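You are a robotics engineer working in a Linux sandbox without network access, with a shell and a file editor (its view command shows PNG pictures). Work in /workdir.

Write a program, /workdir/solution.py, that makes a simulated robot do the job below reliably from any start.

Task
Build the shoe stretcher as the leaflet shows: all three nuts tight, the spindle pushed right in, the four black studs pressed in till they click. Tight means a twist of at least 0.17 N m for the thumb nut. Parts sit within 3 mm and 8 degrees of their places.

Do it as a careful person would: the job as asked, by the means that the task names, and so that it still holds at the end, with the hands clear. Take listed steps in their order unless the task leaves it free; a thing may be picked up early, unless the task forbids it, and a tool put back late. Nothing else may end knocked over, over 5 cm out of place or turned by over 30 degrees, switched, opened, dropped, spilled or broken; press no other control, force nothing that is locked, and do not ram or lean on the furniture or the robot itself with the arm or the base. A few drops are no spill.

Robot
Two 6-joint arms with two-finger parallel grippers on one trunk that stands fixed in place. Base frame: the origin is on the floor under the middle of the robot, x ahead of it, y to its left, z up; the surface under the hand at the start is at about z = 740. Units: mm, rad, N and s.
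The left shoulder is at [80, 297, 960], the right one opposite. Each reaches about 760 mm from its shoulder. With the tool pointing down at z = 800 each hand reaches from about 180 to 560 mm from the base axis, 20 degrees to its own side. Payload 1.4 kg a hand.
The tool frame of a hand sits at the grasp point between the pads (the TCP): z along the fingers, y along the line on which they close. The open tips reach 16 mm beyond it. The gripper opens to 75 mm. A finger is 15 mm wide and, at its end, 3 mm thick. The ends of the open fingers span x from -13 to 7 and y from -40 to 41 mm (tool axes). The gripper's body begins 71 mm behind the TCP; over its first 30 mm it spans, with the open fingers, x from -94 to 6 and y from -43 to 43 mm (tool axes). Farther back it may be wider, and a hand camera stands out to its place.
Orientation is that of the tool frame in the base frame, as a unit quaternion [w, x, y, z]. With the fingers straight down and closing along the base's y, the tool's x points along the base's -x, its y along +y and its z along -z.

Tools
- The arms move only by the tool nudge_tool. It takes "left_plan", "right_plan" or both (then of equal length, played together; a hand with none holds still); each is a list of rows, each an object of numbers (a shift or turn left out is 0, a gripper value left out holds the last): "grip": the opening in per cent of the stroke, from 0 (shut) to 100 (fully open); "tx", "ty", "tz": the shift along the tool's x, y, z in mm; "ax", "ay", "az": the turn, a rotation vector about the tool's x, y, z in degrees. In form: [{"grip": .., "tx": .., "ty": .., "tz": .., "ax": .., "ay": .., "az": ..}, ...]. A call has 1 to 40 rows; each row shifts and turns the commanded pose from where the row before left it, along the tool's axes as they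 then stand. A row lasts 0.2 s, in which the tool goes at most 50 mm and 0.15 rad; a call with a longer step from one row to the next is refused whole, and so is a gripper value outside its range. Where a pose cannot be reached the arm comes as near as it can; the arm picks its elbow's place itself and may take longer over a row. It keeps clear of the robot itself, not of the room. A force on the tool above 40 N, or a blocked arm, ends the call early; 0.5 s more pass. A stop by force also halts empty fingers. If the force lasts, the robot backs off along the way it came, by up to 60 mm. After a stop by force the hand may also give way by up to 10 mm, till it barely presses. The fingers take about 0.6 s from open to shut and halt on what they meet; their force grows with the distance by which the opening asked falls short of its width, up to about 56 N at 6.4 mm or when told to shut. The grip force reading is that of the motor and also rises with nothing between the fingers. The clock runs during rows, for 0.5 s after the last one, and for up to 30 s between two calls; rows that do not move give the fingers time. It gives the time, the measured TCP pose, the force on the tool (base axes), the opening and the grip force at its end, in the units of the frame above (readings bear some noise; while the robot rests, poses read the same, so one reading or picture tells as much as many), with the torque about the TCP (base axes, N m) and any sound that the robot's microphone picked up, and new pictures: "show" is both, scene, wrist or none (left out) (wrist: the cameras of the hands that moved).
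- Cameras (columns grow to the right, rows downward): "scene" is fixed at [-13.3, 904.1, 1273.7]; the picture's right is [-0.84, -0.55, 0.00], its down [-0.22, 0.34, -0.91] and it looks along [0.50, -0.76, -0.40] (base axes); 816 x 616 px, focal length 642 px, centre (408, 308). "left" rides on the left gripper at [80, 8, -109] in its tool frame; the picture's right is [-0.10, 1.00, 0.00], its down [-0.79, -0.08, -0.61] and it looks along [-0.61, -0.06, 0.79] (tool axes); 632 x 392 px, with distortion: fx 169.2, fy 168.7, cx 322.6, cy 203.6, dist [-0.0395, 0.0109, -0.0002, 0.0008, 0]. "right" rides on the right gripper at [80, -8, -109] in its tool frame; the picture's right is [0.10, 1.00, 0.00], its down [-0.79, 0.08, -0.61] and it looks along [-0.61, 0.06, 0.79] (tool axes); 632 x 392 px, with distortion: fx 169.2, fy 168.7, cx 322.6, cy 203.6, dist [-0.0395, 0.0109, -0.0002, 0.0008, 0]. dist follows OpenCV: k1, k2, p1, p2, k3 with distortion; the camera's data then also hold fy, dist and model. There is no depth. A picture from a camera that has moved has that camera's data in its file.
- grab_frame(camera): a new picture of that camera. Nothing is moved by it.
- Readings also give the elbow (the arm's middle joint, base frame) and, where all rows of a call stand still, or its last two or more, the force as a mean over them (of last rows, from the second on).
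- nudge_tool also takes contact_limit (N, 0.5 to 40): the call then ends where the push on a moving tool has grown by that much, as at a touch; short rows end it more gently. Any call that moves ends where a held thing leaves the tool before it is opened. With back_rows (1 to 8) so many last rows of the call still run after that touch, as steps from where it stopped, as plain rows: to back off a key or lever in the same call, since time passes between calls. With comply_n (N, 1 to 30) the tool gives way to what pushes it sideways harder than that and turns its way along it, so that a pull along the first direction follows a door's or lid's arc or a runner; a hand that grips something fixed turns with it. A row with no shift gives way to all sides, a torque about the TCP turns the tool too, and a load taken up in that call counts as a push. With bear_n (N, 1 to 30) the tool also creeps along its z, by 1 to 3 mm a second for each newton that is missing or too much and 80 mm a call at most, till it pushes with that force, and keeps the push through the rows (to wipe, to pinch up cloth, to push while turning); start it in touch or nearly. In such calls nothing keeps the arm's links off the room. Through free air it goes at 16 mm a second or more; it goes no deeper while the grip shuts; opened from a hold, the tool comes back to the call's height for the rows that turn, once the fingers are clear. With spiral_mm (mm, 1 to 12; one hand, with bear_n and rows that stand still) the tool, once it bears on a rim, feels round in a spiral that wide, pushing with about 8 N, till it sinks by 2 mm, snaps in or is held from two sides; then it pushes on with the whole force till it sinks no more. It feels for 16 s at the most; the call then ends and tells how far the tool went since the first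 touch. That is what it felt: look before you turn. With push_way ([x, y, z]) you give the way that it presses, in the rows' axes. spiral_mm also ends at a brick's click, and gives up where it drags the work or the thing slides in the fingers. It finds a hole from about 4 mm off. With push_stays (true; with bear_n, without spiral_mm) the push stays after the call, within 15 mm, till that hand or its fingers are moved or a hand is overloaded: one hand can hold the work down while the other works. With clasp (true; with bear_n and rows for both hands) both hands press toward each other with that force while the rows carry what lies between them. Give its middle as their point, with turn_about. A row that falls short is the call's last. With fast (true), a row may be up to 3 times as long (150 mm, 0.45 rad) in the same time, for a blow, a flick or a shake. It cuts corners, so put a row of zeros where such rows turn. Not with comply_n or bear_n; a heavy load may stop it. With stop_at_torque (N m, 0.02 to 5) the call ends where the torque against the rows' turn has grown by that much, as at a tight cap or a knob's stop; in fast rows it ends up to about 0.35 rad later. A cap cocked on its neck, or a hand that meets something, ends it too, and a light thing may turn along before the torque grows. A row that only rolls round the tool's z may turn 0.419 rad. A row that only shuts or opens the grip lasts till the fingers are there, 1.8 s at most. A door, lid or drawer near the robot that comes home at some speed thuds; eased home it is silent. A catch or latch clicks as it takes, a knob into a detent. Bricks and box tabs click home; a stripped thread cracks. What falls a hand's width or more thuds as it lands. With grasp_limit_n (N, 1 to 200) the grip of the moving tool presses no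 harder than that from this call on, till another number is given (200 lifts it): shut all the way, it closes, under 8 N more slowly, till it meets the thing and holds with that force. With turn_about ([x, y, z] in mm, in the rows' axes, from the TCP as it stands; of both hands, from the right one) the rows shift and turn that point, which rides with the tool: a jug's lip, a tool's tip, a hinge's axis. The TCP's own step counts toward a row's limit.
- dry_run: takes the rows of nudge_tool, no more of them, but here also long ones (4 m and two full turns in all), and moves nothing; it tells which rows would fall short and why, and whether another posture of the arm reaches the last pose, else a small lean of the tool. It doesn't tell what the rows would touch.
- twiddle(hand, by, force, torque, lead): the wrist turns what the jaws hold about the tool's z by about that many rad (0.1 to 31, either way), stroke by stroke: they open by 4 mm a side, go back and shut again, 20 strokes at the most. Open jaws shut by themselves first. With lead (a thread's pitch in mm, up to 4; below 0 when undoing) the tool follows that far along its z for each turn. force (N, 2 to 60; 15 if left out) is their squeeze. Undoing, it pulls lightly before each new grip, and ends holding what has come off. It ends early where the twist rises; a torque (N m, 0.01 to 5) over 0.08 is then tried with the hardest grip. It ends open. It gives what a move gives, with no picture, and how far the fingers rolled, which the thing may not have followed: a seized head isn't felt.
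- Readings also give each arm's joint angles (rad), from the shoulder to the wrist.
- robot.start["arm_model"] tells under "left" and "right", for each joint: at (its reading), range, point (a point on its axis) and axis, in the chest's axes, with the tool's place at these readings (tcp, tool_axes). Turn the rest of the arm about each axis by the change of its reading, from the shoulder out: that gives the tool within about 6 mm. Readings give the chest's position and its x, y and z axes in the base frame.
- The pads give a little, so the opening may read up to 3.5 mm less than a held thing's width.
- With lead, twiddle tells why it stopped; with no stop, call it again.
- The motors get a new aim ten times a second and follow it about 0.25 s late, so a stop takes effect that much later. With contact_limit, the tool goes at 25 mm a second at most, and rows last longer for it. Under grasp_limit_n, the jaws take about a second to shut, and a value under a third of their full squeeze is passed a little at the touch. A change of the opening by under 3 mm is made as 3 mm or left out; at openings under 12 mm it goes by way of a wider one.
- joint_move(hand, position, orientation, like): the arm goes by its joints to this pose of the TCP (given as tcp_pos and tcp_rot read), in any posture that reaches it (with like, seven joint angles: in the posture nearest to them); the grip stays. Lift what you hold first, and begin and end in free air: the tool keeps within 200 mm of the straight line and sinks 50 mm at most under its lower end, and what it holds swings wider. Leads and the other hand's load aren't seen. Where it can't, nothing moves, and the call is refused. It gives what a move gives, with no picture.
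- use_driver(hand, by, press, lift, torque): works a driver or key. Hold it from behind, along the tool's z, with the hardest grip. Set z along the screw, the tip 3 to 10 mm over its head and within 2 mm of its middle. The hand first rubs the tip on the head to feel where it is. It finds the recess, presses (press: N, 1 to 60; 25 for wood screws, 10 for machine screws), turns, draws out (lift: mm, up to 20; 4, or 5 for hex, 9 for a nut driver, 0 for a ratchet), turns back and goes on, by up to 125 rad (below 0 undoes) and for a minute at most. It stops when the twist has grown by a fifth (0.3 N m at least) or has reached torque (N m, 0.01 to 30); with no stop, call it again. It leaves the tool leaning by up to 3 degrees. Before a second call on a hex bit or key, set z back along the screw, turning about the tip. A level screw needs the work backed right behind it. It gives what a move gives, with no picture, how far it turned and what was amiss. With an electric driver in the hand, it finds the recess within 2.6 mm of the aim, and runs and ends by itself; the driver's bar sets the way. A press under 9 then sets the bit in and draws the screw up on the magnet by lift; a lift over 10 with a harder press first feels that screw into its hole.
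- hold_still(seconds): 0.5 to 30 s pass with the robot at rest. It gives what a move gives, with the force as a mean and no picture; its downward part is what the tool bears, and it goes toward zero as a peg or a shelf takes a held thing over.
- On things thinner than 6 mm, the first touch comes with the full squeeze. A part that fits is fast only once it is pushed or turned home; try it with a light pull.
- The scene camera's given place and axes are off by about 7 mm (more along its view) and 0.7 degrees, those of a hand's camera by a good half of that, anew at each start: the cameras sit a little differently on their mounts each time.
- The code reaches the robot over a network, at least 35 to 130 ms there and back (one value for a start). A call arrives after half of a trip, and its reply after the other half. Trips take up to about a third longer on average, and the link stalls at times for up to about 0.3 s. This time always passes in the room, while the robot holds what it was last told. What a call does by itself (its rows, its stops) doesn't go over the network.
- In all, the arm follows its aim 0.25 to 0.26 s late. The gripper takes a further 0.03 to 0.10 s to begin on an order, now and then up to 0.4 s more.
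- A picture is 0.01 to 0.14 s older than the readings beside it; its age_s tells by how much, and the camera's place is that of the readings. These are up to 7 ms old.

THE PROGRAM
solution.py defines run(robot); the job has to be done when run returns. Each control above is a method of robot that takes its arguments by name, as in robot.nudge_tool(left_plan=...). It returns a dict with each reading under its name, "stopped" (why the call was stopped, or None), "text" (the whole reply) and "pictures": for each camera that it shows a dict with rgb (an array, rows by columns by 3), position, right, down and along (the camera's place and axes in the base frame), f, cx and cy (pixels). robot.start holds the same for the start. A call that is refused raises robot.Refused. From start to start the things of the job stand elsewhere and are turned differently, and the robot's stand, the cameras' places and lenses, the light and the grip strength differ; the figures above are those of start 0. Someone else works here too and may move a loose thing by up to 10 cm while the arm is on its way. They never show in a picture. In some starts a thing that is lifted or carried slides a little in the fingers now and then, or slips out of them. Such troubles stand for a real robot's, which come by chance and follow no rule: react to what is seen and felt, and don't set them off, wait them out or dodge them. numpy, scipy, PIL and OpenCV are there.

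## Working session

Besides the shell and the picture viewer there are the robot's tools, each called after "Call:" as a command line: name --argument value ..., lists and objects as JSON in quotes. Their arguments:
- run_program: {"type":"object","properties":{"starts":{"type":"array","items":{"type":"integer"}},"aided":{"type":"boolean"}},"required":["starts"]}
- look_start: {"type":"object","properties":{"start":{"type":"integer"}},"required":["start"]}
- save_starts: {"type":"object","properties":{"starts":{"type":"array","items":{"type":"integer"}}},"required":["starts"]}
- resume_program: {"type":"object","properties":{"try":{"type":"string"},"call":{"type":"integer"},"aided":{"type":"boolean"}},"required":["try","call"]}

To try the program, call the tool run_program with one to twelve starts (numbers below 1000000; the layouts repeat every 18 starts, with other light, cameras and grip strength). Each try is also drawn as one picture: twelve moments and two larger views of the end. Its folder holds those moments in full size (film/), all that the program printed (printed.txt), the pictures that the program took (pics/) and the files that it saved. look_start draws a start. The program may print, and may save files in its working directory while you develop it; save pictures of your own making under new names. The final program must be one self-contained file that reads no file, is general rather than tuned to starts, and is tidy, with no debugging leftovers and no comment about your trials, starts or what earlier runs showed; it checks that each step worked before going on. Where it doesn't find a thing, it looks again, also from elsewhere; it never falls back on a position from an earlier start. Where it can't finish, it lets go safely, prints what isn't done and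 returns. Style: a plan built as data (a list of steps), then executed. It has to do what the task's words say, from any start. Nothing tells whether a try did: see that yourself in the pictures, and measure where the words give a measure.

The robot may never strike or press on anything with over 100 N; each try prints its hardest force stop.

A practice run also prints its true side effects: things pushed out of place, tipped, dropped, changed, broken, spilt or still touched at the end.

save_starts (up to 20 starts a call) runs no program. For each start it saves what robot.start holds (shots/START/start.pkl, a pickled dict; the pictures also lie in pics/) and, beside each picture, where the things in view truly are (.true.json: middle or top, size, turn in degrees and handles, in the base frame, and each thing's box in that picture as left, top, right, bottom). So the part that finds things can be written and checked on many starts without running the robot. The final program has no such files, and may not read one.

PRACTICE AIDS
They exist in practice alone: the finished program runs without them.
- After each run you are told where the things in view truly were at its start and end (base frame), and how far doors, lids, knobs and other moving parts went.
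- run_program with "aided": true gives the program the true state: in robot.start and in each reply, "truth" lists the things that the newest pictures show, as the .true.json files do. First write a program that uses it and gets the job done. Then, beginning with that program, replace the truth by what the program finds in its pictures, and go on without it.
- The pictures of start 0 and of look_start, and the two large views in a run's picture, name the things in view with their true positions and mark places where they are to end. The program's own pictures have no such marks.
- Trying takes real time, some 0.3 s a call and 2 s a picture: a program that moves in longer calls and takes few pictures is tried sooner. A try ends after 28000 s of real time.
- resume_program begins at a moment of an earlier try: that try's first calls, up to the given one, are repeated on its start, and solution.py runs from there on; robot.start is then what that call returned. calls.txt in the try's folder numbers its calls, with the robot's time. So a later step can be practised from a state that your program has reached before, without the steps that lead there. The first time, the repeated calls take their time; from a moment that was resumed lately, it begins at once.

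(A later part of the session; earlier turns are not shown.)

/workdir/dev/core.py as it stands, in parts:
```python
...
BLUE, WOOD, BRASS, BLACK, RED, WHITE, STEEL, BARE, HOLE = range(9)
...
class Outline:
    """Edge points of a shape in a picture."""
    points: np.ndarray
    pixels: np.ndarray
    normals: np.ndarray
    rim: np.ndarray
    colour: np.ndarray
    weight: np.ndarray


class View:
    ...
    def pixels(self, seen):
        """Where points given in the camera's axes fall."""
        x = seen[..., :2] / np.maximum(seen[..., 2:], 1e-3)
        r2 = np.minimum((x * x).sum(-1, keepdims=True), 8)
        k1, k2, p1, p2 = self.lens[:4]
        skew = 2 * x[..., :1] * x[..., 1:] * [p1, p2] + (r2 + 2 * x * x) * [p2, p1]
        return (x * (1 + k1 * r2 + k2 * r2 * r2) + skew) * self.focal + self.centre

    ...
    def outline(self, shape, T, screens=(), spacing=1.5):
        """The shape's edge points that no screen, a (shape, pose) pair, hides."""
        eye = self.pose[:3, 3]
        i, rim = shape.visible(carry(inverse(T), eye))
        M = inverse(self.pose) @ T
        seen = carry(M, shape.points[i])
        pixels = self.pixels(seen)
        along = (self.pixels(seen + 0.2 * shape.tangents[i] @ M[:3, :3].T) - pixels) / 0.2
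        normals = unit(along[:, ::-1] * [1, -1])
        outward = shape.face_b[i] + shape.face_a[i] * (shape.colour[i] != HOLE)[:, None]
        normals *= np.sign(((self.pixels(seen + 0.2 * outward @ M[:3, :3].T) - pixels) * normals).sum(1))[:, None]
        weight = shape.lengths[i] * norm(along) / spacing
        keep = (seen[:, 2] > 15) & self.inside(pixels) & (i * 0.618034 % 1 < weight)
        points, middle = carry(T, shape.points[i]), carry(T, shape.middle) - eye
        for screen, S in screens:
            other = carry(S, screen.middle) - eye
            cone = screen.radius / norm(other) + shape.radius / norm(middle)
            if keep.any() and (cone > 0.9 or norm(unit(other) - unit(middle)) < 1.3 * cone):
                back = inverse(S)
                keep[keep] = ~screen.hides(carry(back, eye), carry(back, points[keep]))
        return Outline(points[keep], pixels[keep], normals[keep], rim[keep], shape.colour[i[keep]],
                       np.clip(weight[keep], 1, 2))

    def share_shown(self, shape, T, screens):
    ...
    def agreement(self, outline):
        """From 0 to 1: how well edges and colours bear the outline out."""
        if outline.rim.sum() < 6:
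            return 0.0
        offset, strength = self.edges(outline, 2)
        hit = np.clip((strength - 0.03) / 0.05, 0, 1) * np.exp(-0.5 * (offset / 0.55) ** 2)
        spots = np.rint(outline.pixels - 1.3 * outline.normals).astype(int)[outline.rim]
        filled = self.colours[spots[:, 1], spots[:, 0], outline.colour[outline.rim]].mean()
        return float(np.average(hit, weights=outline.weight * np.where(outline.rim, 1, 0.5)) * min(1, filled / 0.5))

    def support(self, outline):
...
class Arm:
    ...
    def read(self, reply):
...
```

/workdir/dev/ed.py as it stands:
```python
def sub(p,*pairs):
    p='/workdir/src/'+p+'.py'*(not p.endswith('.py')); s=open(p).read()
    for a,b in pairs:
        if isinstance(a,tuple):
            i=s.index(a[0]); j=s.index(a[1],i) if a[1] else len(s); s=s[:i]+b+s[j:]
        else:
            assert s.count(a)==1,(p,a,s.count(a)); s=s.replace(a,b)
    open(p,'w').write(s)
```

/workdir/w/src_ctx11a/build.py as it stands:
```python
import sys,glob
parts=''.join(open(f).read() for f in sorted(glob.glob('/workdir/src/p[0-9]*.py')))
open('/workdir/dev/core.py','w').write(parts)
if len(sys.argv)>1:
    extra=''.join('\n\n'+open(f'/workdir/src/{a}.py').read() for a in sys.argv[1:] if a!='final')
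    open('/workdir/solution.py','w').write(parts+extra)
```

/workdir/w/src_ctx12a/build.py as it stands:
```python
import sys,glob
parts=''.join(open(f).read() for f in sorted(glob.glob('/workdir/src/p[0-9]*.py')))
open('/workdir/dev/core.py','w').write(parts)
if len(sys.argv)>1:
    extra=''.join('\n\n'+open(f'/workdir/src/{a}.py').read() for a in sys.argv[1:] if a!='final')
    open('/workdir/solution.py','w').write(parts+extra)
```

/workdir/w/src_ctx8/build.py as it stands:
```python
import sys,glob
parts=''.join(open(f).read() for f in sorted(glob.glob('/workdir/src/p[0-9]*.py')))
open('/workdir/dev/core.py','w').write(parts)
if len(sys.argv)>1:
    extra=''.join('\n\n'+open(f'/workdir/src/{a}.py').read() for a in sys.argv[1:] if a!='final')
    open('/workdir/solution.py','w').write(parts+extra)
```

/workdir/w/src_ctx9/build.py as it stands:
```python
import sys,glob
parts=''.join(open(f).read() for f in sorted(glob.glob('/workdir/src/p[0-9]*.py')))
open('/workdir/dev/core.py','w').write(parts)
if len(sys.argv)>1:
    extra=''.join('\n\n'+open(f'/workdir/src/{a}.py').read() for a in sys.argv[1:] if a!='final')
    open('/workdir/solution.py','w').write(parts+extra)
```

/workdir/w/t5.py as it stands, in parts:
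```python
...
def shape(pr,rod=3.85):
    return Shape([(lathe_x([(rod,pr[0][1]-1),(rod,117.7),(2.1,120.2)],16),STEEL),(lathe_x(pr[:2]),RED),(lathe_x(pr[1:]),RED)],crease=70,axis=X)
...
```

```bash
cd /workdir; export OMP_NUM_THREADS=1 OPENBLAS_NUM_THREADS=1; cat > w/e1.py <<'E'
from ed import sub
sub('p3_see',
('''    """Edge points of a shape in a picture."""''','''    """Edge points of a shape in a picture. On a shiny rod, the highlight may be taken for the edge."""'''),
("""    weight: np.ndarray
""","""    weight: np.ndarray
    shiny: np.ndarray
"""),
("""        return Outline(points[keep], pixels[keep], normals[keep], rim[keep], shape.colour[i[keep]],
                       np.clip(weight[keep], 1, 2))
""","""        colour = shape.colour[i[keep]]
        return Outline(points[keep], pixels[keep], normals[keep], rim[keep], colour, np.clip(weight[keep], 1, 2),
                       (colour == STEEL) & ~shape.sharp[i[keep]])
"""),
("""        return float(np.average(hit, weights=outline.weight * np.where(outline.rim, 1, 0.5)) * min(1, filled / 0.5))
""","""        weights = outline.weight * np.where(outline.shiny, 0.25, np.where(outline.rim, 1, 0.5))
        return float(np.average(hit, weights=weights) * min(1, filled / 0.5))
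"""))
E
cd dev; PYTHONPATH=. python ../w/e1.py; cd ../src; python build.py lab hook; cd ..; python - <<'E'
import re
s=open('w/t5.py').read()
s=re.sub(r"for pr in \(.*\):","for pr in ([(8.3,-64),(8.7,-74),(12.35,-95),(12.2,-112),(10.7,-116),(7,-119.7)],):",s)
open('w/t5.py','w').write(s)
E
python w/t5.py
```

```text
[0.64 0.63 0.63 0.54 0.14 0.74 0.56 0.73 0.58 0.47 0.72 0.5  0.   0.59 0.79 0.8  0.82 0.78 0.78 0.29 0.08 0.75 0.64 0.81 0.83 0.81 0.83 0.81 0.79 0.56 0.75 0.58 0.63 0.59 0.63 0.73 0.75 0.   0.
 0.79 0.73] 0.6436606951053166
-121 -119.5 218 [-0.19  0.01  0.14] 0.27
-119.5 -117 92 [-0.38 -0.08  0.08] 0.22
-117 -114 118 [-0.    0.24  0.52] 0.24
-114 -111 132 [-0.16  0.18  0.55] 0.22
-111 -106 137 [-0.38 -0.25 -0.09] 0.2
-106 -100 195 [-0.3  -0.12 -0.02] 0.2
-100 -95 148 [-0.21 -0.06  0.07] 0.19
-95 -90 155 [0.01 0.16 0.32] 0.2
-90 -85 196 [0.01 0.14 0.3 ] 0.19
-85 -80 152 [-0.02  0.14  0.28] 0.19
-80 -75 148 [-0.05  0.11  0.26] 0.19
-75 -70 200 [-0.19 -0.05  0.1 ] 0.19
-70 -65.2 153 [-0.1   0.03  0.26] 0.19
-65.2 -64 95 [-0.03  0.12  0.31] 0.18
-64 -57 320 [-1.65 -0.07  0.12] 0.23
-57 0 1728 [-2.19 -1.48 -0.05] 0.23
0 50 1264 [-2.46 -1.71 -0.17] 0.21
50 100 965 [-2.17 -1.06 -0.04] 0.22
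100 117 172 [-1.59 -0.46  0.31] 0.13
117 121 36 [-2.25 -0.55  0.43] 0.12
```

```bash
cd /workdir; ls; wc -l src/*.py; cat src/p0_head.py src/p1_shapes.py
```

```text
dev
pics
runs
shots
solution.py
src
start0
w
     6 src/build.py
   100 src/exp.py
   161 src/hook.py
    21 src/lab.py
    88 src/lab2.py
   111 src/p0_head.py
   276 src/p1_shapes.py
    47 src/p2_arm.py
   320 src/p3_see.py
   357 src/p4_world.py
    64 src/p5_site.py
   241 src/p6_plan.py
   160 src/p7_hand.py
   352 src/p8_job.py
   391 src/p9_build.py
    12 src/surv.py
  2707 total
"""Builds the shoe stretcher.

The wrist cameras find the parts by fitting outline models to their pictures. The same fits
calibrate the arms and show how a part lies in the fingers. PLAN, at the end of the file, lists
the steps of the leaflet; each step is carried out, checked and, if need be, repeated.
Units are mm and rad; a pose is a 4x4 matrix.
"""
import contextlib
import copy
import itertools
import re
from dataclasses import dataclass
from functools import cached_property

import cv2
import numpy as np
from scipy.interpolate import PchipInterpolator
from scipy.spatial import ConvexHull, HalfspaceIntersection
from scipy.spatial.transform import Rotation

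TABLE = 740.0
DEG = np.pi / 180
X, Y, Z = np.eye(3)


class Trouble(Exception):
    """A step did not go as intended and has to be begun again."""


# ---------------------------------------------------------------- poses

def unit(v):
    v = np.asarray(v, float)
    return v / np.maximum(np.linalg.norm(v, axis=-1, keepdims=True), 1e-12)


def norm(v):
    return np.linalg.norm(v, axis=-1)


def pose(place=(0, 0, 0), turn=None):
    """The pose at a place, turned by a rotation vector or matrix."""
    T = np.eye(4)
    T[:3, 3] = place
    if turn is not None:
        turn = np.asarray(turn, float)
        T[:3, :3] = turn if turn.ndim == 2 else cv2.Rodrigues(turn)[0]
    return T


def shift(x=0.0, y=0.0, z=0.0):
    return pose((x, y, z))


def spin(axis, degrees, about=(0, 0, 0)):
    """A turn about an axis through a point."""
    T = pose(turn=np.asarray(axis) * degrees * DEG)
    T[:3, 3] = about - T[:3, :3] @ about
    return T


def flat(x, y, yaw=0.0, z=TABLE):
    return pose((x, y, z), Z * yaw * DEG)


def inverse(T):
    return pose(-T[:3, :3].T @ T[:3, 3], T[:3, :3].T)


def carry(T, points):
    return np.asarray(points, float) @ T[:3, :3].T + T[:3, 3]


def turn_of(T):
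    return Rotation.from_matrix(T[:3, :3]).as_rotvec()


def yaw_of(T):
    return np.arctan2(T[1, 0], T[0, 0]) / DEG


def gap_between(A, B):
    """Distance in mm and angle in degrees between two poses."""
    return norm(A[:3, 3] - B[:3, 3]), norm(turn_of(inverse(A) @ B)) / DEG


def blend(A, B, share):
    T = A @ pose(turn=turn_of(inverse(A) @ B) * share)
    T[:3, 3] = A[:3, 3] + (B[:3, 3] - A[:3, 3]) * share
    return T


def nudge(move):
    """The pose of a small move, given as (turn, shift)."""
    return pose(move[3:], move[:3])


def move_of(T):
    return np.r_[turn_of(T), T[:3, 3]]


def scatter(degrees, mm):
    """The covariance of a small move; each spread is one number or one for each axis."""
    return np.diag(np.r_[np.ones(3) * degrees * DEG, np.ones(3) * mm] ** 2)


def twist_map(T):
    """Maps a small (turn, shift) in the axes of T to one about the base origin."""
    M = np.kron(np.eye(2), T[:3, :3])
    M[3:, :3] = np.cross(T[:3, 3], T[:3, :3].T).T
    return M


# ---------------------------------------------------------------- shapes

BLUE, WOOD, BRASS, BLACK, RED, WHITE, STEEL, BARE, HOLE = range(9)


def thin(points, mm):
    return points[np.unique((points / mm).round(), axis=0, return_index=True)[1]]


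def prism(corners, low, high):
    return [(x, y, z) for x, y in corners for z in (low, high)]


def box(x0, x1, y0, y1, low, high):
    return prism(itertools.product((x0, x1), (y0, y1)), low, high)


def lathe(profile, x=0.0, y=0.0, sides=24):
    """A round body from (radius, height) pairs."""
    angles = np.arange(sides) * 2 * np.pi / sides
    grow = np.cos(np.pi / sides) ** -0.5
    return [(x + r * grow * np.cos(a), y + r * grow * np.sin(a), z) for r, z in profile for a in angles]


def lathe_x(profile, sides=24):
    return np.array(lathe(profile, sides=sides))[:, [2, 0, 1]]


def rounded(corners, radii, steps=6):
    corners, out = np.array(corners, float), []
    for i, (p, r) in enumerate(zip(corners, radii)):
        a, b = unit(corners[i - 1] - p), unit(corners[(i + 1) % len(corners)] - p)
        half = np.arccos(a @ b) / 2
        centre = p + unit(a + b) * r / np.sin(half)
        u, v = p + a * r / np.tan(half) - centre, p + b * r / np.tan(half) - centre
        out += [centre + unit(u * (1 - t) + v * t) * r for t in np.linspace(0, 1, steps)]
    return out


class Shape:
    """A union of convex solids with round marks on it, and sample points along its edges."""

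    def __init__(self, solids, marks=(), step=1.5, crease=40, axis=None, twofold=False):
        self.axis, self.twofold = axis, twofold
        self.planes, self.corners, self.colours, rows = [], [], [], []
        for k, (points, colour) in enumerate(solids):
            hull = ConvexHull(np.array(points, float))
            self.planes.append(np.unique(hull.equations.round(5), axis=0))
            self.corners.append(hull.points[hull.vertices])
            self.colours.append(colour)
            rows += [(*row, colour, k) for row in self._edges(hull, step, crease)]
        rows = np.array(rows)
        outside = np.ones(len(rows), bool)
        for (k, planes), normal in itertools.product(enumerate(self.planes), (rows[:, 6:9], rows[:, 9:12])):
            probe = rows[:, :3] + 0.15 * normal
            outside &= (rows[:, -1] == k) | ((probe @ planes[:, :3].T + planes[:, 3]).max(1) > 0.05)
        self._take(np.array([*rows[outside], *((*row, HOLE, -1) for mark in marks for row in self._mark(*mark))]))

    def _take(self, rows):
        self.rows = rows
        self.points, self.tangents, self.face_a, self.face_b = np.split(rows[:, :12], 4, axis=1)
        self.lengths, self.sharp, self.colour = rows[:, 12], rows[:, 13] > 0, rows[:, 14].astype(int)
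        self.vertices = np.vstack(self.corners)
        self.middle = (self.vertices.min(0) + self.vertices.max(0)) / 2
        self.radius = norm(self.vertices - self.middle).max()
        self.balls = [(c.mean(0), norm(c - c.mean(0)).max()) for c in self.corners]
        self.probes = thin(self.points, 4)

    @staticmethod
    def _edges(hull, step, crease):
        normals = hull.equations[:, :3]
        for f, (triangle, neighbours) in enumerate(zip(hull.simplices, hull.neighbors)):
            for j, g in enumerate(neighbours):
                bend = normals[f] @ normals[g]
                if g > f and bend < 1 - 1e-7:
                    a, b = hull.points[triangle[j - 2]], hull.points[triangle[j - 1]]
                    length = norm(b - a)
                    count = max(1, round(length / step))
                    for t in (np.arange(count) + 0.5) / count:
                        yield (*(a + t * (b - a)), *((b - a) / length), *normals[f], *normals[g],
                               length / count, bend < np.cos(crease * DEG))

    @staticmethod
    def _mark(centre, normal, radius):
        u = unit(np.cross(normal, (0.3, 0.5, 0.1)))
        count = round(2 * np.pi * radius)
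        for a in np.arange(count) * 2 * np.pi / count:
            out = np.cos(a) * u + np.sin(a) * np.cross(normal, u)
            yield (*(centre + radius * out), *np.cross(normal, out), *normal, *out, 1.0, False)

    def laden(self, load):
        """This shape joined with others, given as (kind, pose) pairs."""
        if not load:
            return self
        whole, rows = copy.copy(self), [self.rows]
        for kind, T in load:
            part = SHAPES[kind]
            whole.planes = whole.planes + [planes @ inverse(T) for planes in part.planes]
            whole.corners = whole.corners + [carry(T, corners) for corners in part.corners]
            whole.colours = whole.colours + part.colours
            rows.append(np.c_[carry(T, part.points), part.rows[:, 3:12] @ np.kron(np.eye(3), T[:3, :3].T),
                              part.rows[:, 12:]])
        whole._take(np.vstack(rows))
        return whole

    def hides(self, eye, points):
        """Which points lie behind this shape, seen from the eye."""
        far = norm(points - eye)
        rays, hidden = (points - eye) / far[:, None], np.zeros(len(points), bool)
        for planes, (centre, radius) in zip(self.planes, self.balls):
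            along = rays @ (centre - eye)
            near = (centre - eye) @ (centre - eye) - along ** 2 < radius ** 2
            i = np.flatnonzero(near & (along - radius < far) & ~hidden)
            if len(i):
                slope = rays[i] @ planes[:, :3].T
                slope[np.abs(slope) < 1e-9] = 1e-9
                hit = -(planes[:, :3] @ eye + planes[:, 3] + 0.05) / slope
                enter, leave = np.where(slope < 0, hit, -1e9).max(1), np.where(slope > 0, hit, 1e9).min(1)
                hidden[i] = (enter < leave) & (enter < far[i] - 0.8) & (leave > 0)
        return hidden

    def visible(self, eye):
        """The edge points seen from the eye, and which of them are on the silhouette."""
        to_eye = unit(eye - self.points)
        a, b = (to_eye * self.face_a).sum(1), (to_eye * self.face_b).sum(1)
        mark = self.colour == HOLE
        rim = (a * b < 0) & ~mark
        i = np.flatnonzero(rim | (self.sharp & (a > 0) & (b > 0)) | (mark & (a > 0.25)))
        i = i[~self.hides(eye, self.points[i])]
        return i, rim[i]

    def body_centre(self, colour):
        corners = np.vstack([corners for corners, c in zip(self.corners, self.colours) if c == colour])
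        return (corners.min(0) + corners.max(0)) / 2

    def twins(self):
        """The turns that leave it as it is."""
        if self.axis is not None:
            return [spin(self.axis, angle) for angle in range(0, 360, 15)]
        return [spin(Z, angle) for angle in ((0, 180) if self.twofold else (0,))]

    def alike(self, A, B):
        """Of the poses that look the same as A, the nearest to B."""
        if self.axis is not None:
            *vector, scalar = Rotation.from_matrix(A[:3, :3].T @ B[:3, :3]).as_quat()
            return A @ spin(self.axis, 2 * np.arctan2(self.axis @ vector, scalar) / DEG)
        return min((A @ twin for twin in self.twins()), key=lambda T: gap_between(T, B)[1])

    def lying(self, up):
        """Its pose on a level surface, with its middle over the origin and this direction of its own upward."""
        T = pose(turn=Rotation.align_vectors([Z], [unit(up)])[0].as_matrix())
        return shift(*-carry(T, self.middle)[:2], -carry(T, self.vertices)[:, 2].min()) @ T


def frame_shape():
    plate = rounded([(9.9, -30.9), (107.7, -23.9), (107.7, 23.9), (9.9, 30.9)], [6] * 4)
    pins = [(27, 24, 2.9, 50.6), (27, -24, 2.9, 50.6), (-90, 13.5, 2.9, 49.8), (-90, -13.5, 2.45, 14.9),
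            (98, 16, 2.45, 8.9), (98, -16, 2.45, 8.9)]
    solids = [(box(-107.9, -73.1, -23.9, 23.9, 0, 3.5), BLUE), (box(-74, 11, -8.95, 8.95, 0, 3.5), BLUE),
              (prism(plate, 0, 3.5), BLUE)]
    return Shape(solids + [(lathe([(r, 2.5), (r, h - 0.6), (r - 0.6, h)], x, y, 16), STEEL) for x, y, r, h in pins])


TOE_HOLE = (-53.0, 2.0, 30.8)
TOE_SOCKETS = ((-8.0, 3.1, 34.9), (32.0, -5.9, 30.3))


def toe_shape(side):
    stations = (-66, -40, -10, 20, 40, 52, 60, 66)
    width = PchipInterpolator(stations, (30.2, 36.4, 39.6, 40.8, 35.3, 29.2, 21.7, 10.1))
    height = PchipInterpolator(stations, (34.9, 37.0, 35.1, 31.1, 27.6, 23.1, 17.9, 8.6))
    points, inner = [], -20.9
    for x in (-66, -53, -40, -25, -10, 5, 20, 30, 40, 46, 52, 56, 60, 63, 66):
        w, h = width(x), height(x)
        points += [(x, inner, 0), (x, inner + 0.935 * w, 0)]
        points += [(x, inner + w * np.cos(a) ** 0.49, h * (0.07 + 0.93 * np.sin(a) ** 0.49))
                   for a in np.linspace(0, np.pi / 2, 9)]
    planes = np.unique(ConvexHull(points).equations.round(7), axis=0)
    solids = []
    for x0, x1, y0, top in ((-67, -37.3, -11.5, 30.8), (-41.4, -37.3, -17, 30.8), (-38.3, -22.8, -17, 50),
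                            (-23.8, 6.5, -9.5, 50), (5.5, 70, inner, 50)):
        cuts = [[-1, 0, 0, x0], [1, 0, 0, -x1], [0, -1, 0, y0], [0, 0, 1, -top]]
        piece = HalfspaceIntersection(np.vstack([planes, cuts]), np.array([(x0 + x1) / 2, y0 + 2, 5.0]))
        solids.append((piece.intersections * [1, side, 1], WOOD))
    solids += [(lathe([(5.5, z - 6), (5.5, z)], x, side * y), BRASS) for x, y, z in TOE_SOCKETS]
    marks = [((x, side * y, z), Z, r) for (x, y, z), r in zip((TOE_HOLE, *TOE_SOCKETS), (3.35, 2.8, 2.8))]
    return Shape(solids, marks, crease=55)


def heel_shape():
    def section(e):
        corners = [(-17.4 + e, -24.6 + e), (17.8 - e, -24.6 + e), (17.8 - e, 24.6 - e), (-17.4 + e, 24.6 - e)]
        return rounded(corners, [8.2 - e, 3 - e / 2, 3 - e / 2, 17.4 - e], 7)

    marks = [((2.1, 13.5, 33.2), Z, 3.3), ((-17.4, 0, 14.2), -X, 4.1), ((17.8, 0, 14.2), X, 4.1)]
    return Shape([(prism(section(0), 0, 31.7) + prism(section(1.5), 0, 33.2), WOOD)], marks, crease=50)


def finger_shape(side):
    def section(z, back, inner, outer):
        return [(7, 0, z), (7, side * outer, z), (back, side * inner, z), (back, side * max(outer * 0.7, inner + 0.5), z)]

    tip = section(14.5, -6.7, 0, 2.3) + [(x, side * y, 16) for x in (5.4, -4.7) for y in (0, 1.6)]
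    middle = section(-11.6, -26.3, 0, 7)
    root = section(-44.5, -63.9, 5.3, 20.7) + section(-58, -63.9, 7.5, 26)
    return Shape([(tip + middle, BLACK), (middle + root, BLACK)], crease=179)


SHAPES = {
    "frame": frame_shape(),
    "left toe": toe_shape(1),
    "right toe": toe_shape(-1),
    "heel": heel_shape(),
    "wedge": Shape([(prism([(x, s * y) for x, y in ((-13.4, 11.8), (2, 11.8), (13.1, 5.9)) for s in (1, -1)],
                           0, 39.2), BLACK)], [((-13.4, 0, 14), -X, 4.5)]),
    "bearing": Shape([(box(-10.8, 10.8, -9.8, 9.8, 0, 29.6), BRASS)],
                     [((10.8 * s, 0, 14.3), s * X, 4.5) for s in (1, -1)], twofold=True),
    "link": Shape([(box(-11.8, 11.8, -31.9, 31.9, 0, 3.6), STEEL)],
                  [((0, 24 * s, 3.6), Z, 3.55) for s in (1, -1)], twofold=True),
    "nut": Shape([(lathe([(10.3, 4.3), (11.3, 5.3), (11.3, 12.6), (10.3, 13.6)], sides=32), BRASS),
                  (lathe([(7.2, 0), (7.2, 5.3)]), BRASS)],
                 [((0, 0, 13.6), Z, 3.1), ((0, 0, 0), -Z, 3.1)], crease=50, axis=Z),
    "stud": Shape([(lathe([(7.8, 6), (7.8, 15), (6.3, 18.5), (4.1, 19.7)]), BLACK),
                   (lathe([(2.4, 0), (2.4, 7)], sides=12), BLACK)], crease=60, axis=Z),
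    "spindle": Shape([(lathe_x([(3.85, -58.4), (3.85, 117.7), (2.1, 120.2)], 16), STEEL),
                      (lathe_x([(7.9, -57.4), (8.7, -74)]), RED),
                      (lathe_x([(8.7, -74), (12.3, -95), (11.9, -113), (6.9, -119.7)]), RED)],
                     crease=70, axis=X),
    "board": Shape([(box(-119.9, 119.9, -64.8, 64.8, 0, 7.2), WOOD)], step=3),
    "rack": Shape([(box(-75, 75, -19.85, 19.85, 0, 13.3), WOOD)], step=3, twofold=True),
    "leaflet": Shape([([(x, y + back, z) for x in (-210, 210) for y, z in ((0, 0), (135, 265)) for back in (0, 60)],
                       WHITE)], step=8),
}
FINGERS = {side: finger_shape(side) for side in (1, -1)}
PALM = Shape([(box(-94, 12, -45, 45, -101, -70), BLACK), (box(-90, 12, -68, 68, -80, -58), BLACK),
              (lathe([(32, -100), (32, -260)], -44, 0, 8), BLACK)], step=10)
CAMERA = Shape([([(x, y, z) for x, z in ((94, -98), (66, -119), (82, -141), (110, -119)) for y in (-26, 26)], BLACK),
                (box(-12, 70, -14, 14, -142, -120), BLACK)], step=10)
SIX_WAYS = (Z, X, -X, Y, -Y, -Z)


@dataclass
class Look:
    """A thing's colour, and which of its directions may point up: in a steady rest, the usual one first, or aslant."""
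    colour: int
    rests: tuple = (Z,)
    slants: tuple = ()


def toe_look(side):
    rolls = [(-0.1 * np.sin(roll) ** 3, -side * np.cos(roll), -np.sin(roll)) for roll in np.arange(0, 91, 18) * DEG]
    return Look(WOOD, (Z, X), ((0.09, side, 0), *rolls))


LOOKS = {
    "board": Look(WOOD),
    "frame": Look(BLUE),
    "rack": Look(WOOD),
    "left toe": toe_look(1),
    "right toe": toe_look(-1),
    "heel": Look(WOOD, SIX_WAYS),
    "wedge": Look(BLACK, SIX_WAYS[:2] + SIX_WAYS[3:], (-X, (-0.47, 0.88, 0), (-0.47, -0.88, 0))),
    "bearing": Look(BRASS, (Z, X, Y)),
    "nut": Look(BRASS, (Z, -Z, X), ((0.79, 0, 0.61),)),
    "stud": Look(BLACK, (X,), ((0.75, 0, 0.66), (0.55, 0, -0.84), -Z)),
    "spindle": Look(RED, ((-0.04, 0, 1),)),
    "link": Look(STEEL),
}
COUNTS = {**dict.fromkeys(LOOKS, 1), "nut": 3, "stud": 4}
HOLDERS = {
    "frame": [],
    "board": [("link", flat(70.1, -16.8, 90, 18)), ("spindle", shift(-9, 44.4, 24))],
    "rack": [("stud", shift(x, 0, 8)) for x in (-54, -18, 18, 54)],
}
```

```bash
cd /workdir; cat src/p4_world.py src/p5_site.py
```

```text
# ---------------------------------------------------------------- what is known

def on_table(T, degrees, mm):
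    """The covariance, in the axes of T, of sliding and turning on a level surface."""
    M = np.kron(np.eye(2), T[:3, :3].T)
    return M @ scatter((0.02, 0.02, degrees), (mm, mm, 0.03)) @ M.T


class Thing:
    """A part or fixture. Its holder is a hand, the frame or, on the table, None."""

    def __init__(self, world, kind, T, doubt, holder=None):
        self.world, self.kind, self.shape = world, kind, SHAPES[kind]
        self.slot = world.spare.pop() if world.spare else world.reserve(6)
        self.score, self.credit, self.nearest = 0.0, 0.0, np.inf
        self.place(T, doubt, holder)
        world.things.append(self)

    def place(self, T, doubt, holder=None):
        self.holder, self.local = holder, inverse(holder.pose()) @ T if holder else T
        self.world.doubt[self.slot, :] = self.world.doubt[:, self.slot] = 0
        self.unsettle(doubt)

    def unsettle(self, doubt):
        self.world.doubt[self.slot, self.slot] += doubt

    def pose(self):
        return self.holder.pose() @ self.local if self.holder else self.local

    def riders(self):
        return [thing for thing in self.world.things if thing.holder is self]

    def load(self):
        return [(rider.kind, rider.local) for rider in self.riders()]

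    def middle(self):
        return carry(self.pose(), self.shape.middle)

    def sway(self):
        """How the thing moves with each unknown of the world."""
        J = self.holder.sway() if self.holder else np.zeros((6, len(self.world.doubt)))
        J[:, self.slot] += twist_map(self.pose())
        return J

    def play(self, degrees, mm):
        """The covariance of the ways in which it may have been moved."""
        if isinstance(self.holder, Arm):
            down, sideways = self.pose()[2, :3], np.clip(self.shape.radius / 45, 0, 1) ** 2
            return scatter(degrees, sideways * mm / 2) + np.pad(np.outer(down, down), (3, 0)) * (1 - sideways ** 2) * mm ** 2 / 4
        return scatter(degrees / 4, mm / 4) if self.holder else on_table(self.pose(), degrees, mm)


class Arm:
    """An arm's readings, and the calibration that turns them into the true pose of its tool."""

    SPREAD = np.r_[[1.2 * DEG] * 5, 2.5 * DEG, [2.0] * 3, [0.25 * DEG] * 3, [1.0] * 3, np.array([0.1, 0.3, 0.4]) * DEG]
    SAG_JOINTS, SAG = (1, 3, 4), np.array([0.06, 0.45, 0.85]) * DEG
    SLACK = scatter(0.13, 0.45)

    def __init__(self, world, name):
        self.world, self.name, self.side = world, name, SIDES[name]
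        self.slot, self.slack = world.reserve(len(self.SPREAD)), world.reserve(6)
        world.doubt[self.slot, self.slot] = np.diag(self.SPREAD ** 2)
        world.doubt[self.slack, self.slack] = self.SLACK
        self.reading, self.opening, self.mount, self.tone, self.known = None, 75.0, None, None, None

    def read(self, reply):
        w, x, y, z = reply[f"{self.name}_tcp_rot"]
        reading = pose(reply[f"{self.name}_tcp_pos"], Rotation.from_quat([x, y, z, w]).as_matrix())
        if self.reading is not None:
            mm, degrees = gap_between(self.reading, reading)
            keep, world = np.exp(-0.15 * np.sqrt(mm + 3 * degrees)), self.world
            world.errors[self.slack] *= keep
            world.doubt[self.slack, :] *= keep
            world.doubt[:, self.slack] *= keep
            world.doubt[self.slack, self.slack] += (1 - keep ** 2) * self.SLACK
        self.reading, self.opening, self.known = reading, reply[f"{self.name}_gripper_width"], None
        self.force = np.array(reply[f"{self.name}_force"], float)
        self.torque = np.array(reply[f"{self.name}_ft_torque"], float)

    def _terms(self, q):
        """The stand's pose, the joints' errors, the tool's offset and the levers of the hand's weight."""
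        errors, frames = self.world.errors[self.slot], arm_chain(self.side, q)
        tilt = np.r_[self.world.errors[self.world.tilt], 0]
        stand = shift(*errors[6:9]) @ spin(tilt, 1 / DEG, arm_base(0))
        weight = carry(frames[5], -70 * Z)
        levers = np.array([np.cross(Z, weight - frames[j][:3, 3]) @ frames[j][:3, int(j < 4)] / 100
                           for j in self.SAG_JOINTS])
        offsets = errors[:6].copy()
        offsets[list(self.SAG_JOINTS)] += levers * (self.SAG + errors[15:])
        return stand, offsets, nudge(errors[9:15] + self.world.errors[self.slack]), levers

    def pose(self):
        if self.known is None:
            q = arm_joints(self.side, self.reading)
            stand, offsets, tool, levers = self._terms(q)
            frames = [stand @ F for F in arm_chain(self.side, q + offsets)]
            T, J = frames[6] @ tool, np.zeros((6, len(self.world.doubt)))
            joints = np.array([twist_map(F)[:, axis] for F, axis in zip(frames, JOINT_AXES)]).T
            J[:, self.world.tilt] = twist_map(pose(arm_base(0)))[:, :2]
            J[:, self.slot] = np.c_[joints, np.eye(6)[:, 3:], twist_map(T), joints[:, self.SAG_JOINTS] * levers]
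            J[:, self.slack] = twist_map(T)
            self.known = T, J
        return self.known[0]

    def pose_for(self, reading):
        """Where the tool truly is when the arm reads so."""
        q = arm_joints(self.side, reading)
        stand, offsets, tool, _ = self._terms(q)
        return stand @ arm_chain(self.side, q + offsets)[6] @ tool

    def play(self, mm):
        """The covariance of the tool's own error when a thing is seen so far off its place."""
        return scatter(0.03 * mm, 0.3 * mm)

    def sway(self):
        self.pose()
        return self.known[1].copy()

    def joints_for(self, tools):
        """Roughly what the joints read when the tool truly is at each of these poses."""
        stand, offsets, tool, _ = self._terms(np.array([0, 0.6, 1.7, 0.85, 0, 0]))
        return arm_joints(self.side, inverse(stand) @ tools @ inverse(tool)) - offsets

    def reading_for(self, T, force=(0, 0, 0)):
        """The command under which the tool truly is at T, while its soft joints let it push with a force."""
        stand, offsets, tool, _ = self._terms(arm_joints(self.side, T))
        q = arm_joints(self.side, inverse(stand) @ T @ inverse(tool), 0.25) - offsets
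        *frames, end = arm_chain(self.side, q)
        torques = [np.cross(end[:3, 3] - F[:3, 3], force) @ F[:3, axis] for F, axis in zip(frames, JOINT_AXES)]
        return arm_chain(self.side, q + torques / STIFFNESS)[6]

    def bodies(self, T=None):
        T = self.pose() if T is None else T
        return [(FINGERS[s], T @ shift(y=s * self.opening / 2)) for s in FINGERS] + [(PALM, T)]

    def find_mount(self, picture):
        """Where the camera sits on the hand, from the outline of the open fingers."""
        view = View(picture)
        view.pose = inverse(self.reading) @ view.pose
        level = np.log(view.image).mean(2)
        view.colours = np.dstack([level < np.median(level[330:380, 300:350]) + 0.45] * HOLE).astype(np.float32)
        *fingers, palm = self.bodies(np.eye(4))
        both = Shape([(carry(T, corners), BLACK) for shape, T in fingers for corners in shape.corners], crease=179)
        lever = twist_map(view.pose)
        doubt = lever @ scatter(0.25, 3.5) @ lever.T
        T = view.search(view.outline(both, np.eye(4), [palm]), np.eye(4), doubt)
        self.mount = inverse(view.refine(both, T, doubt, [palm], (3, 2, 1.5, 1.5))) @ view.pose


class World:
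    """A Kalman filter over the errors of both arms and the poses of all things."""

    MATCH, FIND = 0.5, 0.55

    def __init__(self):
        self.errors, self.doubt, self.spare = np.zeros(0), np.zeros((0, 0)), []
        self.arms, self.things, self.loads, self.lost, self.clicked = [], [], dict(HOLDERS), [], False
        self.tilt = self.reserve(2)
        self.doubt[self.tilt, self.tilt] = np.eye(2) * DEG ** 2

    def reserve(self, count):
        self.errors, self.doubt = np.pad(self.errors, (0, count)), np.pad(self.doubt, (0, count))
        for arm in self.arms:
            arm.known = None
        return slice(len(self.errors) - count, len(self.errors))

    def named(self, kind):
        return [thing for thing in self.things if thing.kind == kind]

    def forget(self, thing):
        if thing.kind in HOLDERS and len(self.named(thing.kind)) == 1:
            self.loads[thing.kind] = thing.load()
        for rider in thing.riders():
            self.forget(rider)
        self.things.remove(thing)
        self.spare.append(thing.slot)

    def lose(self, thing):
        """Forgets a thing, and notes where to look for it."""
        self.lost.append(thing.middle())
        self.forget(thing)

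    def bodies(self, but=None):
        return [(thing.shape, thing.pose()) for thing in self.things if not but or but not in (thing, thing.holder)]

    def screens(self, but=None):
        return [body for arm in self.arms for body in arm.bodies()] + self.bodies(but)

    def view(self, arm, picture):
        view = View(picture)
        view.pose = arm.pose() @ arm.mount
        if arm.tone is None:
            arm.tone = view.table_tone()
        view.sort_colours(arm.tone)
        return view

    def track(self, arm, view, thing, plays=(3, 10)):
        """Fits a thing to a picture and learns from it. True: seen; False: not there; None: out of sight."""
        T, screens, shape = thing.pose(), self.screens(thing), thing.shape.laden(thing.load())
        outline = view.outline(shape, T, screens)
        if outline.rim.sum() < 12:
            return None
        J = twist_map(inverse(T)) @ (thing.sway() - arm.sway())
        M, best = twist_map(inverse(T) @ arm.pose()), (-1, 0, T, 0)
        for play, search in [(0, False), (0, True)] + [(play, True) for play in plays]:
            doubt = 2 * J @ self.doubt @ J.T + scatter(0.15, 0.2)
            doubt += (thing.play(play, play) + M @ arm.play(play) @ M.T) * bool(play)
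            found = view.refine(shape, view.search(outline, T, doubt) if search else T, doubt, screens)
            fitted = view.outline(shape, found, screens)
            odds = 0.35 + 0.6 * np.exp(-0.5 * norm(np.divide(gap_between(T, found), (4, 6))) ** 2) if search else 1
            if odds * view.support(fitted) > best[0]:
                best = (odds * view.support(fitted), view.agreement(fitted), found, play)
            if best[1] > self.MATCH + 0.2:
                break
        _, thing.score, found, play = best
        if thing.score < self.MATCH:
            return False
        if play:
            thing.unsettle(thing.play(play, play))
            self.doubt[arm.slack, arm.slack] += arm.play(play) * (thing.holder is not arm)
        self.learn_laden(arm, view, thing, found)
        return True

    def choose(self, arm, view, thing, poses, doubt, least=MATCH):
        """Puts a thing at the first of the poses, or at one that the picture bears out clearly better; False if none."""
        screens, shape = self.screens(thing), thing.shape.laden(thing.load())
        fits = [view.refine(shape, view.search(view.outline(shape, T, screens), T, doubt, 4, 150), doubt, screens)
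                for T in poses]
        outlines = [view.outline(shape, T, screens) for T in fits]
        best = int(np.argmax([view.support(outline) * (0.8 if k else 1) for k, outline in enumerate(outlines)]))
        thing.score = view.agreement(outlines[best])
        if thing.score > least:
            thing.place(poses[best], doubt, thing.holder)
            self.learn_laden(arm, view, thing, fits[best])
        return thing.score > least

    def learn_laden(self, arm, view, thing, found):
        """Learns from a thing and from the best seen of those that ride on it."""
        if not thing.riders():
            return self.learn(arm, view, thing, found)
        moved, fits = found @ inverse(thing.pose()), []
        for member in [thing, *thing.riders()]:
            screens = [body for a in self.arms for body in a.bodies()]
            screens += [(t.shape, moved @ t.pose() if thing in (t, t.holder) else t.pose())
                        for t in self.things if t is not member]
            T = view.refine(member.shape, moved @ member.pose(), scatter(0.4, 0.5), screens, (1.5, 1.5))
            outline = view.outline(member.shape, T, screens)
            if view.agreement(outline) > self.MATCH:
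                fits.append((-outline.rim.sum(), len(fits), member, inverse(view.pose) @ T))
        for _, _, member, seen in sorted(fits)[:4]:
            self.learn(arm, view, member, view.pose @ seen)

    def learn(self, arm, view, thing, found):
        """Takes in that the picture shows a thing at the pose found."""
        T, shape = thing.pose(), thing.shape
        J = twist_map(inverse(T)) @ (thing.sway() - arm.sway())
        pixel = norm(T[:3, 3] - view.pose[:3, 3]) / view.focal[0]
        screens = self.screens(thing) + [(rider.shape, found @ rider.local) for rider in thing.riders()]
        H, g = view.evidence(view.outline(shape, found, screens), 1.5, found)
        soften = np.linalg.inv(np.eye(6) + H @ scatter(0.2 * pixel / shape.radius / DEG, 0.1 * pixel))
        H, g = soften @ H, soften @ (g + H @ move_of(inverse(T) @ found))
        expected = J @ self.doubt @ J.T
        gain = np.linalg.inv(np.eye(6) + H @ expected)
        if (gain @ g) @ expected @ (gain @ g) > 30:
            thing.unsettle(thing.play(3, 3))
            gain = np.linalg.inv(np.eye(6) + H @ J @ self.doubt @ J.T)
        reach = self.doubt @ J.T
        self.doubt -= reach @ gain @ H @ reach.T
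        self.doubt = (self.doubt + self.doubt.T) / 2
        change = reach @ gain @ g
        self.errors += change
        for other in self.things:
            other.local = other.local @ nudge(change[other.slot])
        for other in self.arms:
            other.known = None
        view.pose = arm.pose() @ arm.mount

    def observe(self, arm, view, kinds, fallen=False, area=None):
        """Follows the known things in a picture, corrects those of these kinds that were mistaken, adds new ones."""
        def distance(T):
            return norm(T[:3, 3] - view.pose[:3, 3])

        def rate(thing, score):
            thing.credit = 0.7 * thing.credit + (score - 0.42) * min(1.5, 300 / distance(thing.pose()))
            if score > self.FIND:
                thing.nearest = min(thing.nearest, distance(thing.pose()))

        for thing in sorted(self.things, key=lambda t: distance(t.pose()) / t.shape.radius):
            thing.score = 0.0
            if thing.kind in LOOKS and distance(thing.pose()) < 600 and not thing.holder:
                seen = self.track(arm, view, thing, ())
                if seen or (seen is False and view.share_shown(thing.shape, thing.pose(), self.screens(thing)) > 0.8):
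                    rate(thing, thing.score)
        open_to_doubt = [t for t in self.things if t.kind in kinds and not t.holder and (
            t.score < self.MATCH or (t.kind not in HOLDERS and distance(t.pose()) < 1.1 * t.nearest))]
        settled = [t for t in self.things if t not in open_to_doubt and t.holder not in open_to_doubt]
        for score, kind, guess, found, doubt in list(self.discover(arm, view, kinds, settled, fallen, area)):
            shape = SHAPES[kind]
            rivals = [t for t in open_to_doubt if t in self.things and norm(t.middle() - carry(found, shape.middle)) < 22]
            same = [t for t in rivals if t.kind == kind and t.score > self.MATCH
                    and gap_between(shape.alike(found, t.pose()), t.pose())[1] < 15]
            if same or any(score < t.score + 0.04 or (distance(found) > 1.3 * t.nearest and t.credit > score - 0.42)
                           for t in rivals):
                continue
            for rival in rivals:
                self.forget(rival)
            thing = Thing(self, kind, guess, on_table(guess, 30, 50) + doubt)
            for load, place in self.loads.get(kind, ()):
                Thing(self, load, guess @ place, scatter(0.5, 0.6), thing)
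            self.learn(arm, view, thing, found)
            rate(thing, score)
        for kind in kinds:
            ranked = sorted(self.named(kind), key=lambda t: (not t.holder, -t.credit))
            for k, thing in enumerate(ranked):
                if not thing.holder and (k >= COUNTS[kind] or thing.credit < -0.15):
                    self.forget(thing)

    def discover(self, arm, view, kinds, settled, fallen=False, area=None):
        """What the picture shows of these kinds besides the settled things: score, kind, guess, fit and doubt."""
        shapes, finds = {kind: SHAPES[kind].laden(self.loads.get(kind)) for kind in kinds}, []
        for colour in sorted({LOOKS[kind].colour for kind in kinds}):
            beneath = [t for t in settled if fallen and t.kind in HOLDERS and LOOKS[t.kind].colour != colour]
            floors = [(t.shape, t.pose()) for t in beneath]
            screens = [body for a in self.arms for body in a.bodies()] + finds
            screens += [(t.shape, t.pose()) for t in settled if t not in beneath]
            floor, heights = view.covered(floors), relief(floors)
            akin = {WOOD: (BRASS, 0.9), BRASS: (WOOD, 0.75), BLUE: (WOOD, bool(self.loads["frame"]))}.get(colour, (0, 0))
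            field = view.colours[..., colour] + akin[1] * view.colours[..., akin[0]] * (1 - floor)
            field = 2 * field - 1 + sum(view.colours[..., c] for c in (BLACK, RED) if c != colour)
            for _ in range(2):
                free, before = 1 - view.covered(screens), len(screens)
                batches = [[("link", T) for T in view.hole_pairs(free, area)]] if colour == STEEL else (
                    [(kind, T) for kind, shape in shapes.items() if LOOKS[kind].colour == colour
                     for T in view.best_guesses(LOOKS[kind], shape, fallen, field * free, blob)]
                    for blob in view.blobs(colour, free, floor, area))
                for guesses in batches:
                    guesses = [(kind, view.raised(shapes[kind], T, heights)) for kind, T in guesses]
                    for doubt in (scatter(0.15, 0.2), scatter(5, 1.5))[:1 + fallen]:
                        fits = [(*self.try_out(arm, view, shapes[kind], T, doubt, screens), kind, T) for kind, T in guesses]
                        score, T, kind, guess = max(fits, key=lambda fit: fit[0], default=(0, 0, 0, 0))
                        if score > self.FIND and all(norm(S[:3, 3] - T[:3, 3]) > 18 for _, S in screens):
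                            screens.append((shapes[kind], T))
                            finds.append(screens[-1])
                            yield score, kind, guess, T, doubt
                            break
                if len(screens) == before:
                    break

    def try_out(self, arm, view, shape, guess, doubt, screens):
        J = twist_map(inverse(guess)) @ arm.sway()
        doubt = doubt + J @ self.doubt @ J.T + on_table(guess, 5, 0.03 * shape.radius + 2)
        T = view.refine(shape, view.search(view.outline(shape, guess, screens), guess, doubt, 4, 150), doubt, screens)
        score = view.agreement(view.outline(shape, T, screens))
        return score * min(1, view.share_shown(shape, T, screens) + 0.3), T


# ---------------------------------------------------------------- the table as a map

CELL, MAP_CORNER, MAP_SIZE = 2.5, np.array([-150.0, -850.0]), np.array([520, 680])
MAP_POINTS = np.moveaxis(np.indices(MAP_SIZE), 0, 2) * CELL + MAP_CORNER
PLATFORM_EDGE, PLATFORM_TOP = 172, 878


def lookup(chart, points):
    cells = np.clip(np.rint((points[..., :2] - MAP_CORNER) / CELL).astype(int), 0, MAP_SIZE - 1)
    return chart[cells[..., 0], cells[..., 1]]


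def widen(chart, mm):
    size = 2 * round(mm / CELL) + 1
    return cv2.dilate(chart, cv2.getStructuringElement(cv2.MORPH_ELLIPSE, (size, size)))


def room_in(mask):
    """For each cell of a mask, the distance to its border."""
    return cv2.distanceTransform(mask.astype(np.uint8), cv2.DIST_L2, 5) * CELL


def relief(bodies):
    """The height of whatever is uppermost in each cell: the table, the robot's stand or one of the bodies."""
    chart = np.where(MAP_POINTS[..., 0] < PLATFORM_EDGE, PLATFORM_TOP, TABLE).astype(np.float32)
    for shape, T in bodies:
        for corners, planes in zip(shape.corners, shape.planes):
            cells = (carry(T, corners)[:, :2] - MAP_CORNER) / CELL
            window = tuple(slice(max(int(a), 0), max(int(b) + 2, 0)) for a, b in zip(cells.min(0), cells.max(0)))
            a, b, c, d = (planes @ inverse(T)).T
            depth = -(MAP_POINTS[window] @ [a, b] + d) + 0.4 * CELL * np.hypot(a, b)
            top = np.where(c > 0, depth / np.maximum(c, 1e-6), np.inf).min(2)
            bottom = np.where(c <= 0, depth / np.minimum(c, -1e-6), -np.inf).max(2)
            chart[window] = np.maximum(chart[window], np.where(top > bottom, top, TABLE))
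    return chart


def chart_colour(views, colour):
    """For each cell of the table's plane, the most that any of the views shows of a colour there."""
    points = np.dstack([MAP_POINTS, np.full(MAP_SIZE, TABLE)])
    return np.max([view.chart(view.colours[..., colour].copy(), points) for view in views], axis=0)


def table_room(bare):
    """How far each cell lies inside the edges of the table."""
    mask = cv2.morphologyEx((bare > 0.6).astype(np.uint8), cv2.MORPH_OPEN, np.ones((13, 13)))
    outline = max(cv2.findContours(mask, cv2.RETR_EXTERNAL, cv2.CHAIN_APPROX_SIMPLE)[0], key=cv2.contourArea)
    return room_in(paint([cv2.convexHull(outline)], MAP_SIZE[::-1]))


def leaflet_pose(bare, white):
    """The leaflet's lower edge is where a white strip of its width rises from bare table."""
    along, ends = np.arange(-200, 201, 20), (-240, -225, 225, 240)
    sheet = np.array([(x, y, 0) for x in along for y in (8, 16, 24)])
    around = np.array([(x, y, 0) for x in along for y in (-8, -16)] + [(x, y, 0) for x in ends for y in (4, 12, 20)] * 2)
    places, contrast, best = MAP_POINTS[260:460:2, 200:480:2].reshape(-1, 1, 2), white - bare, (-1, None)
    for yaw in range(-124, -54, 4):
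        inner, outer = (lookup(contrast, places + carry(spin(Z, yaw), points)[:, :2]) for points in (sheet, around))
        score = inner.mean(1) - np.minimum(outer, 0).mean(1) - 2 * np.maximum(outer, 0).mean(1)
        if score.max() > best[0]:
            best = (score.max(), flat(*places[score.argmax(), 0], yaw))
    return best[1] if best[0] > 0.8 else None
```

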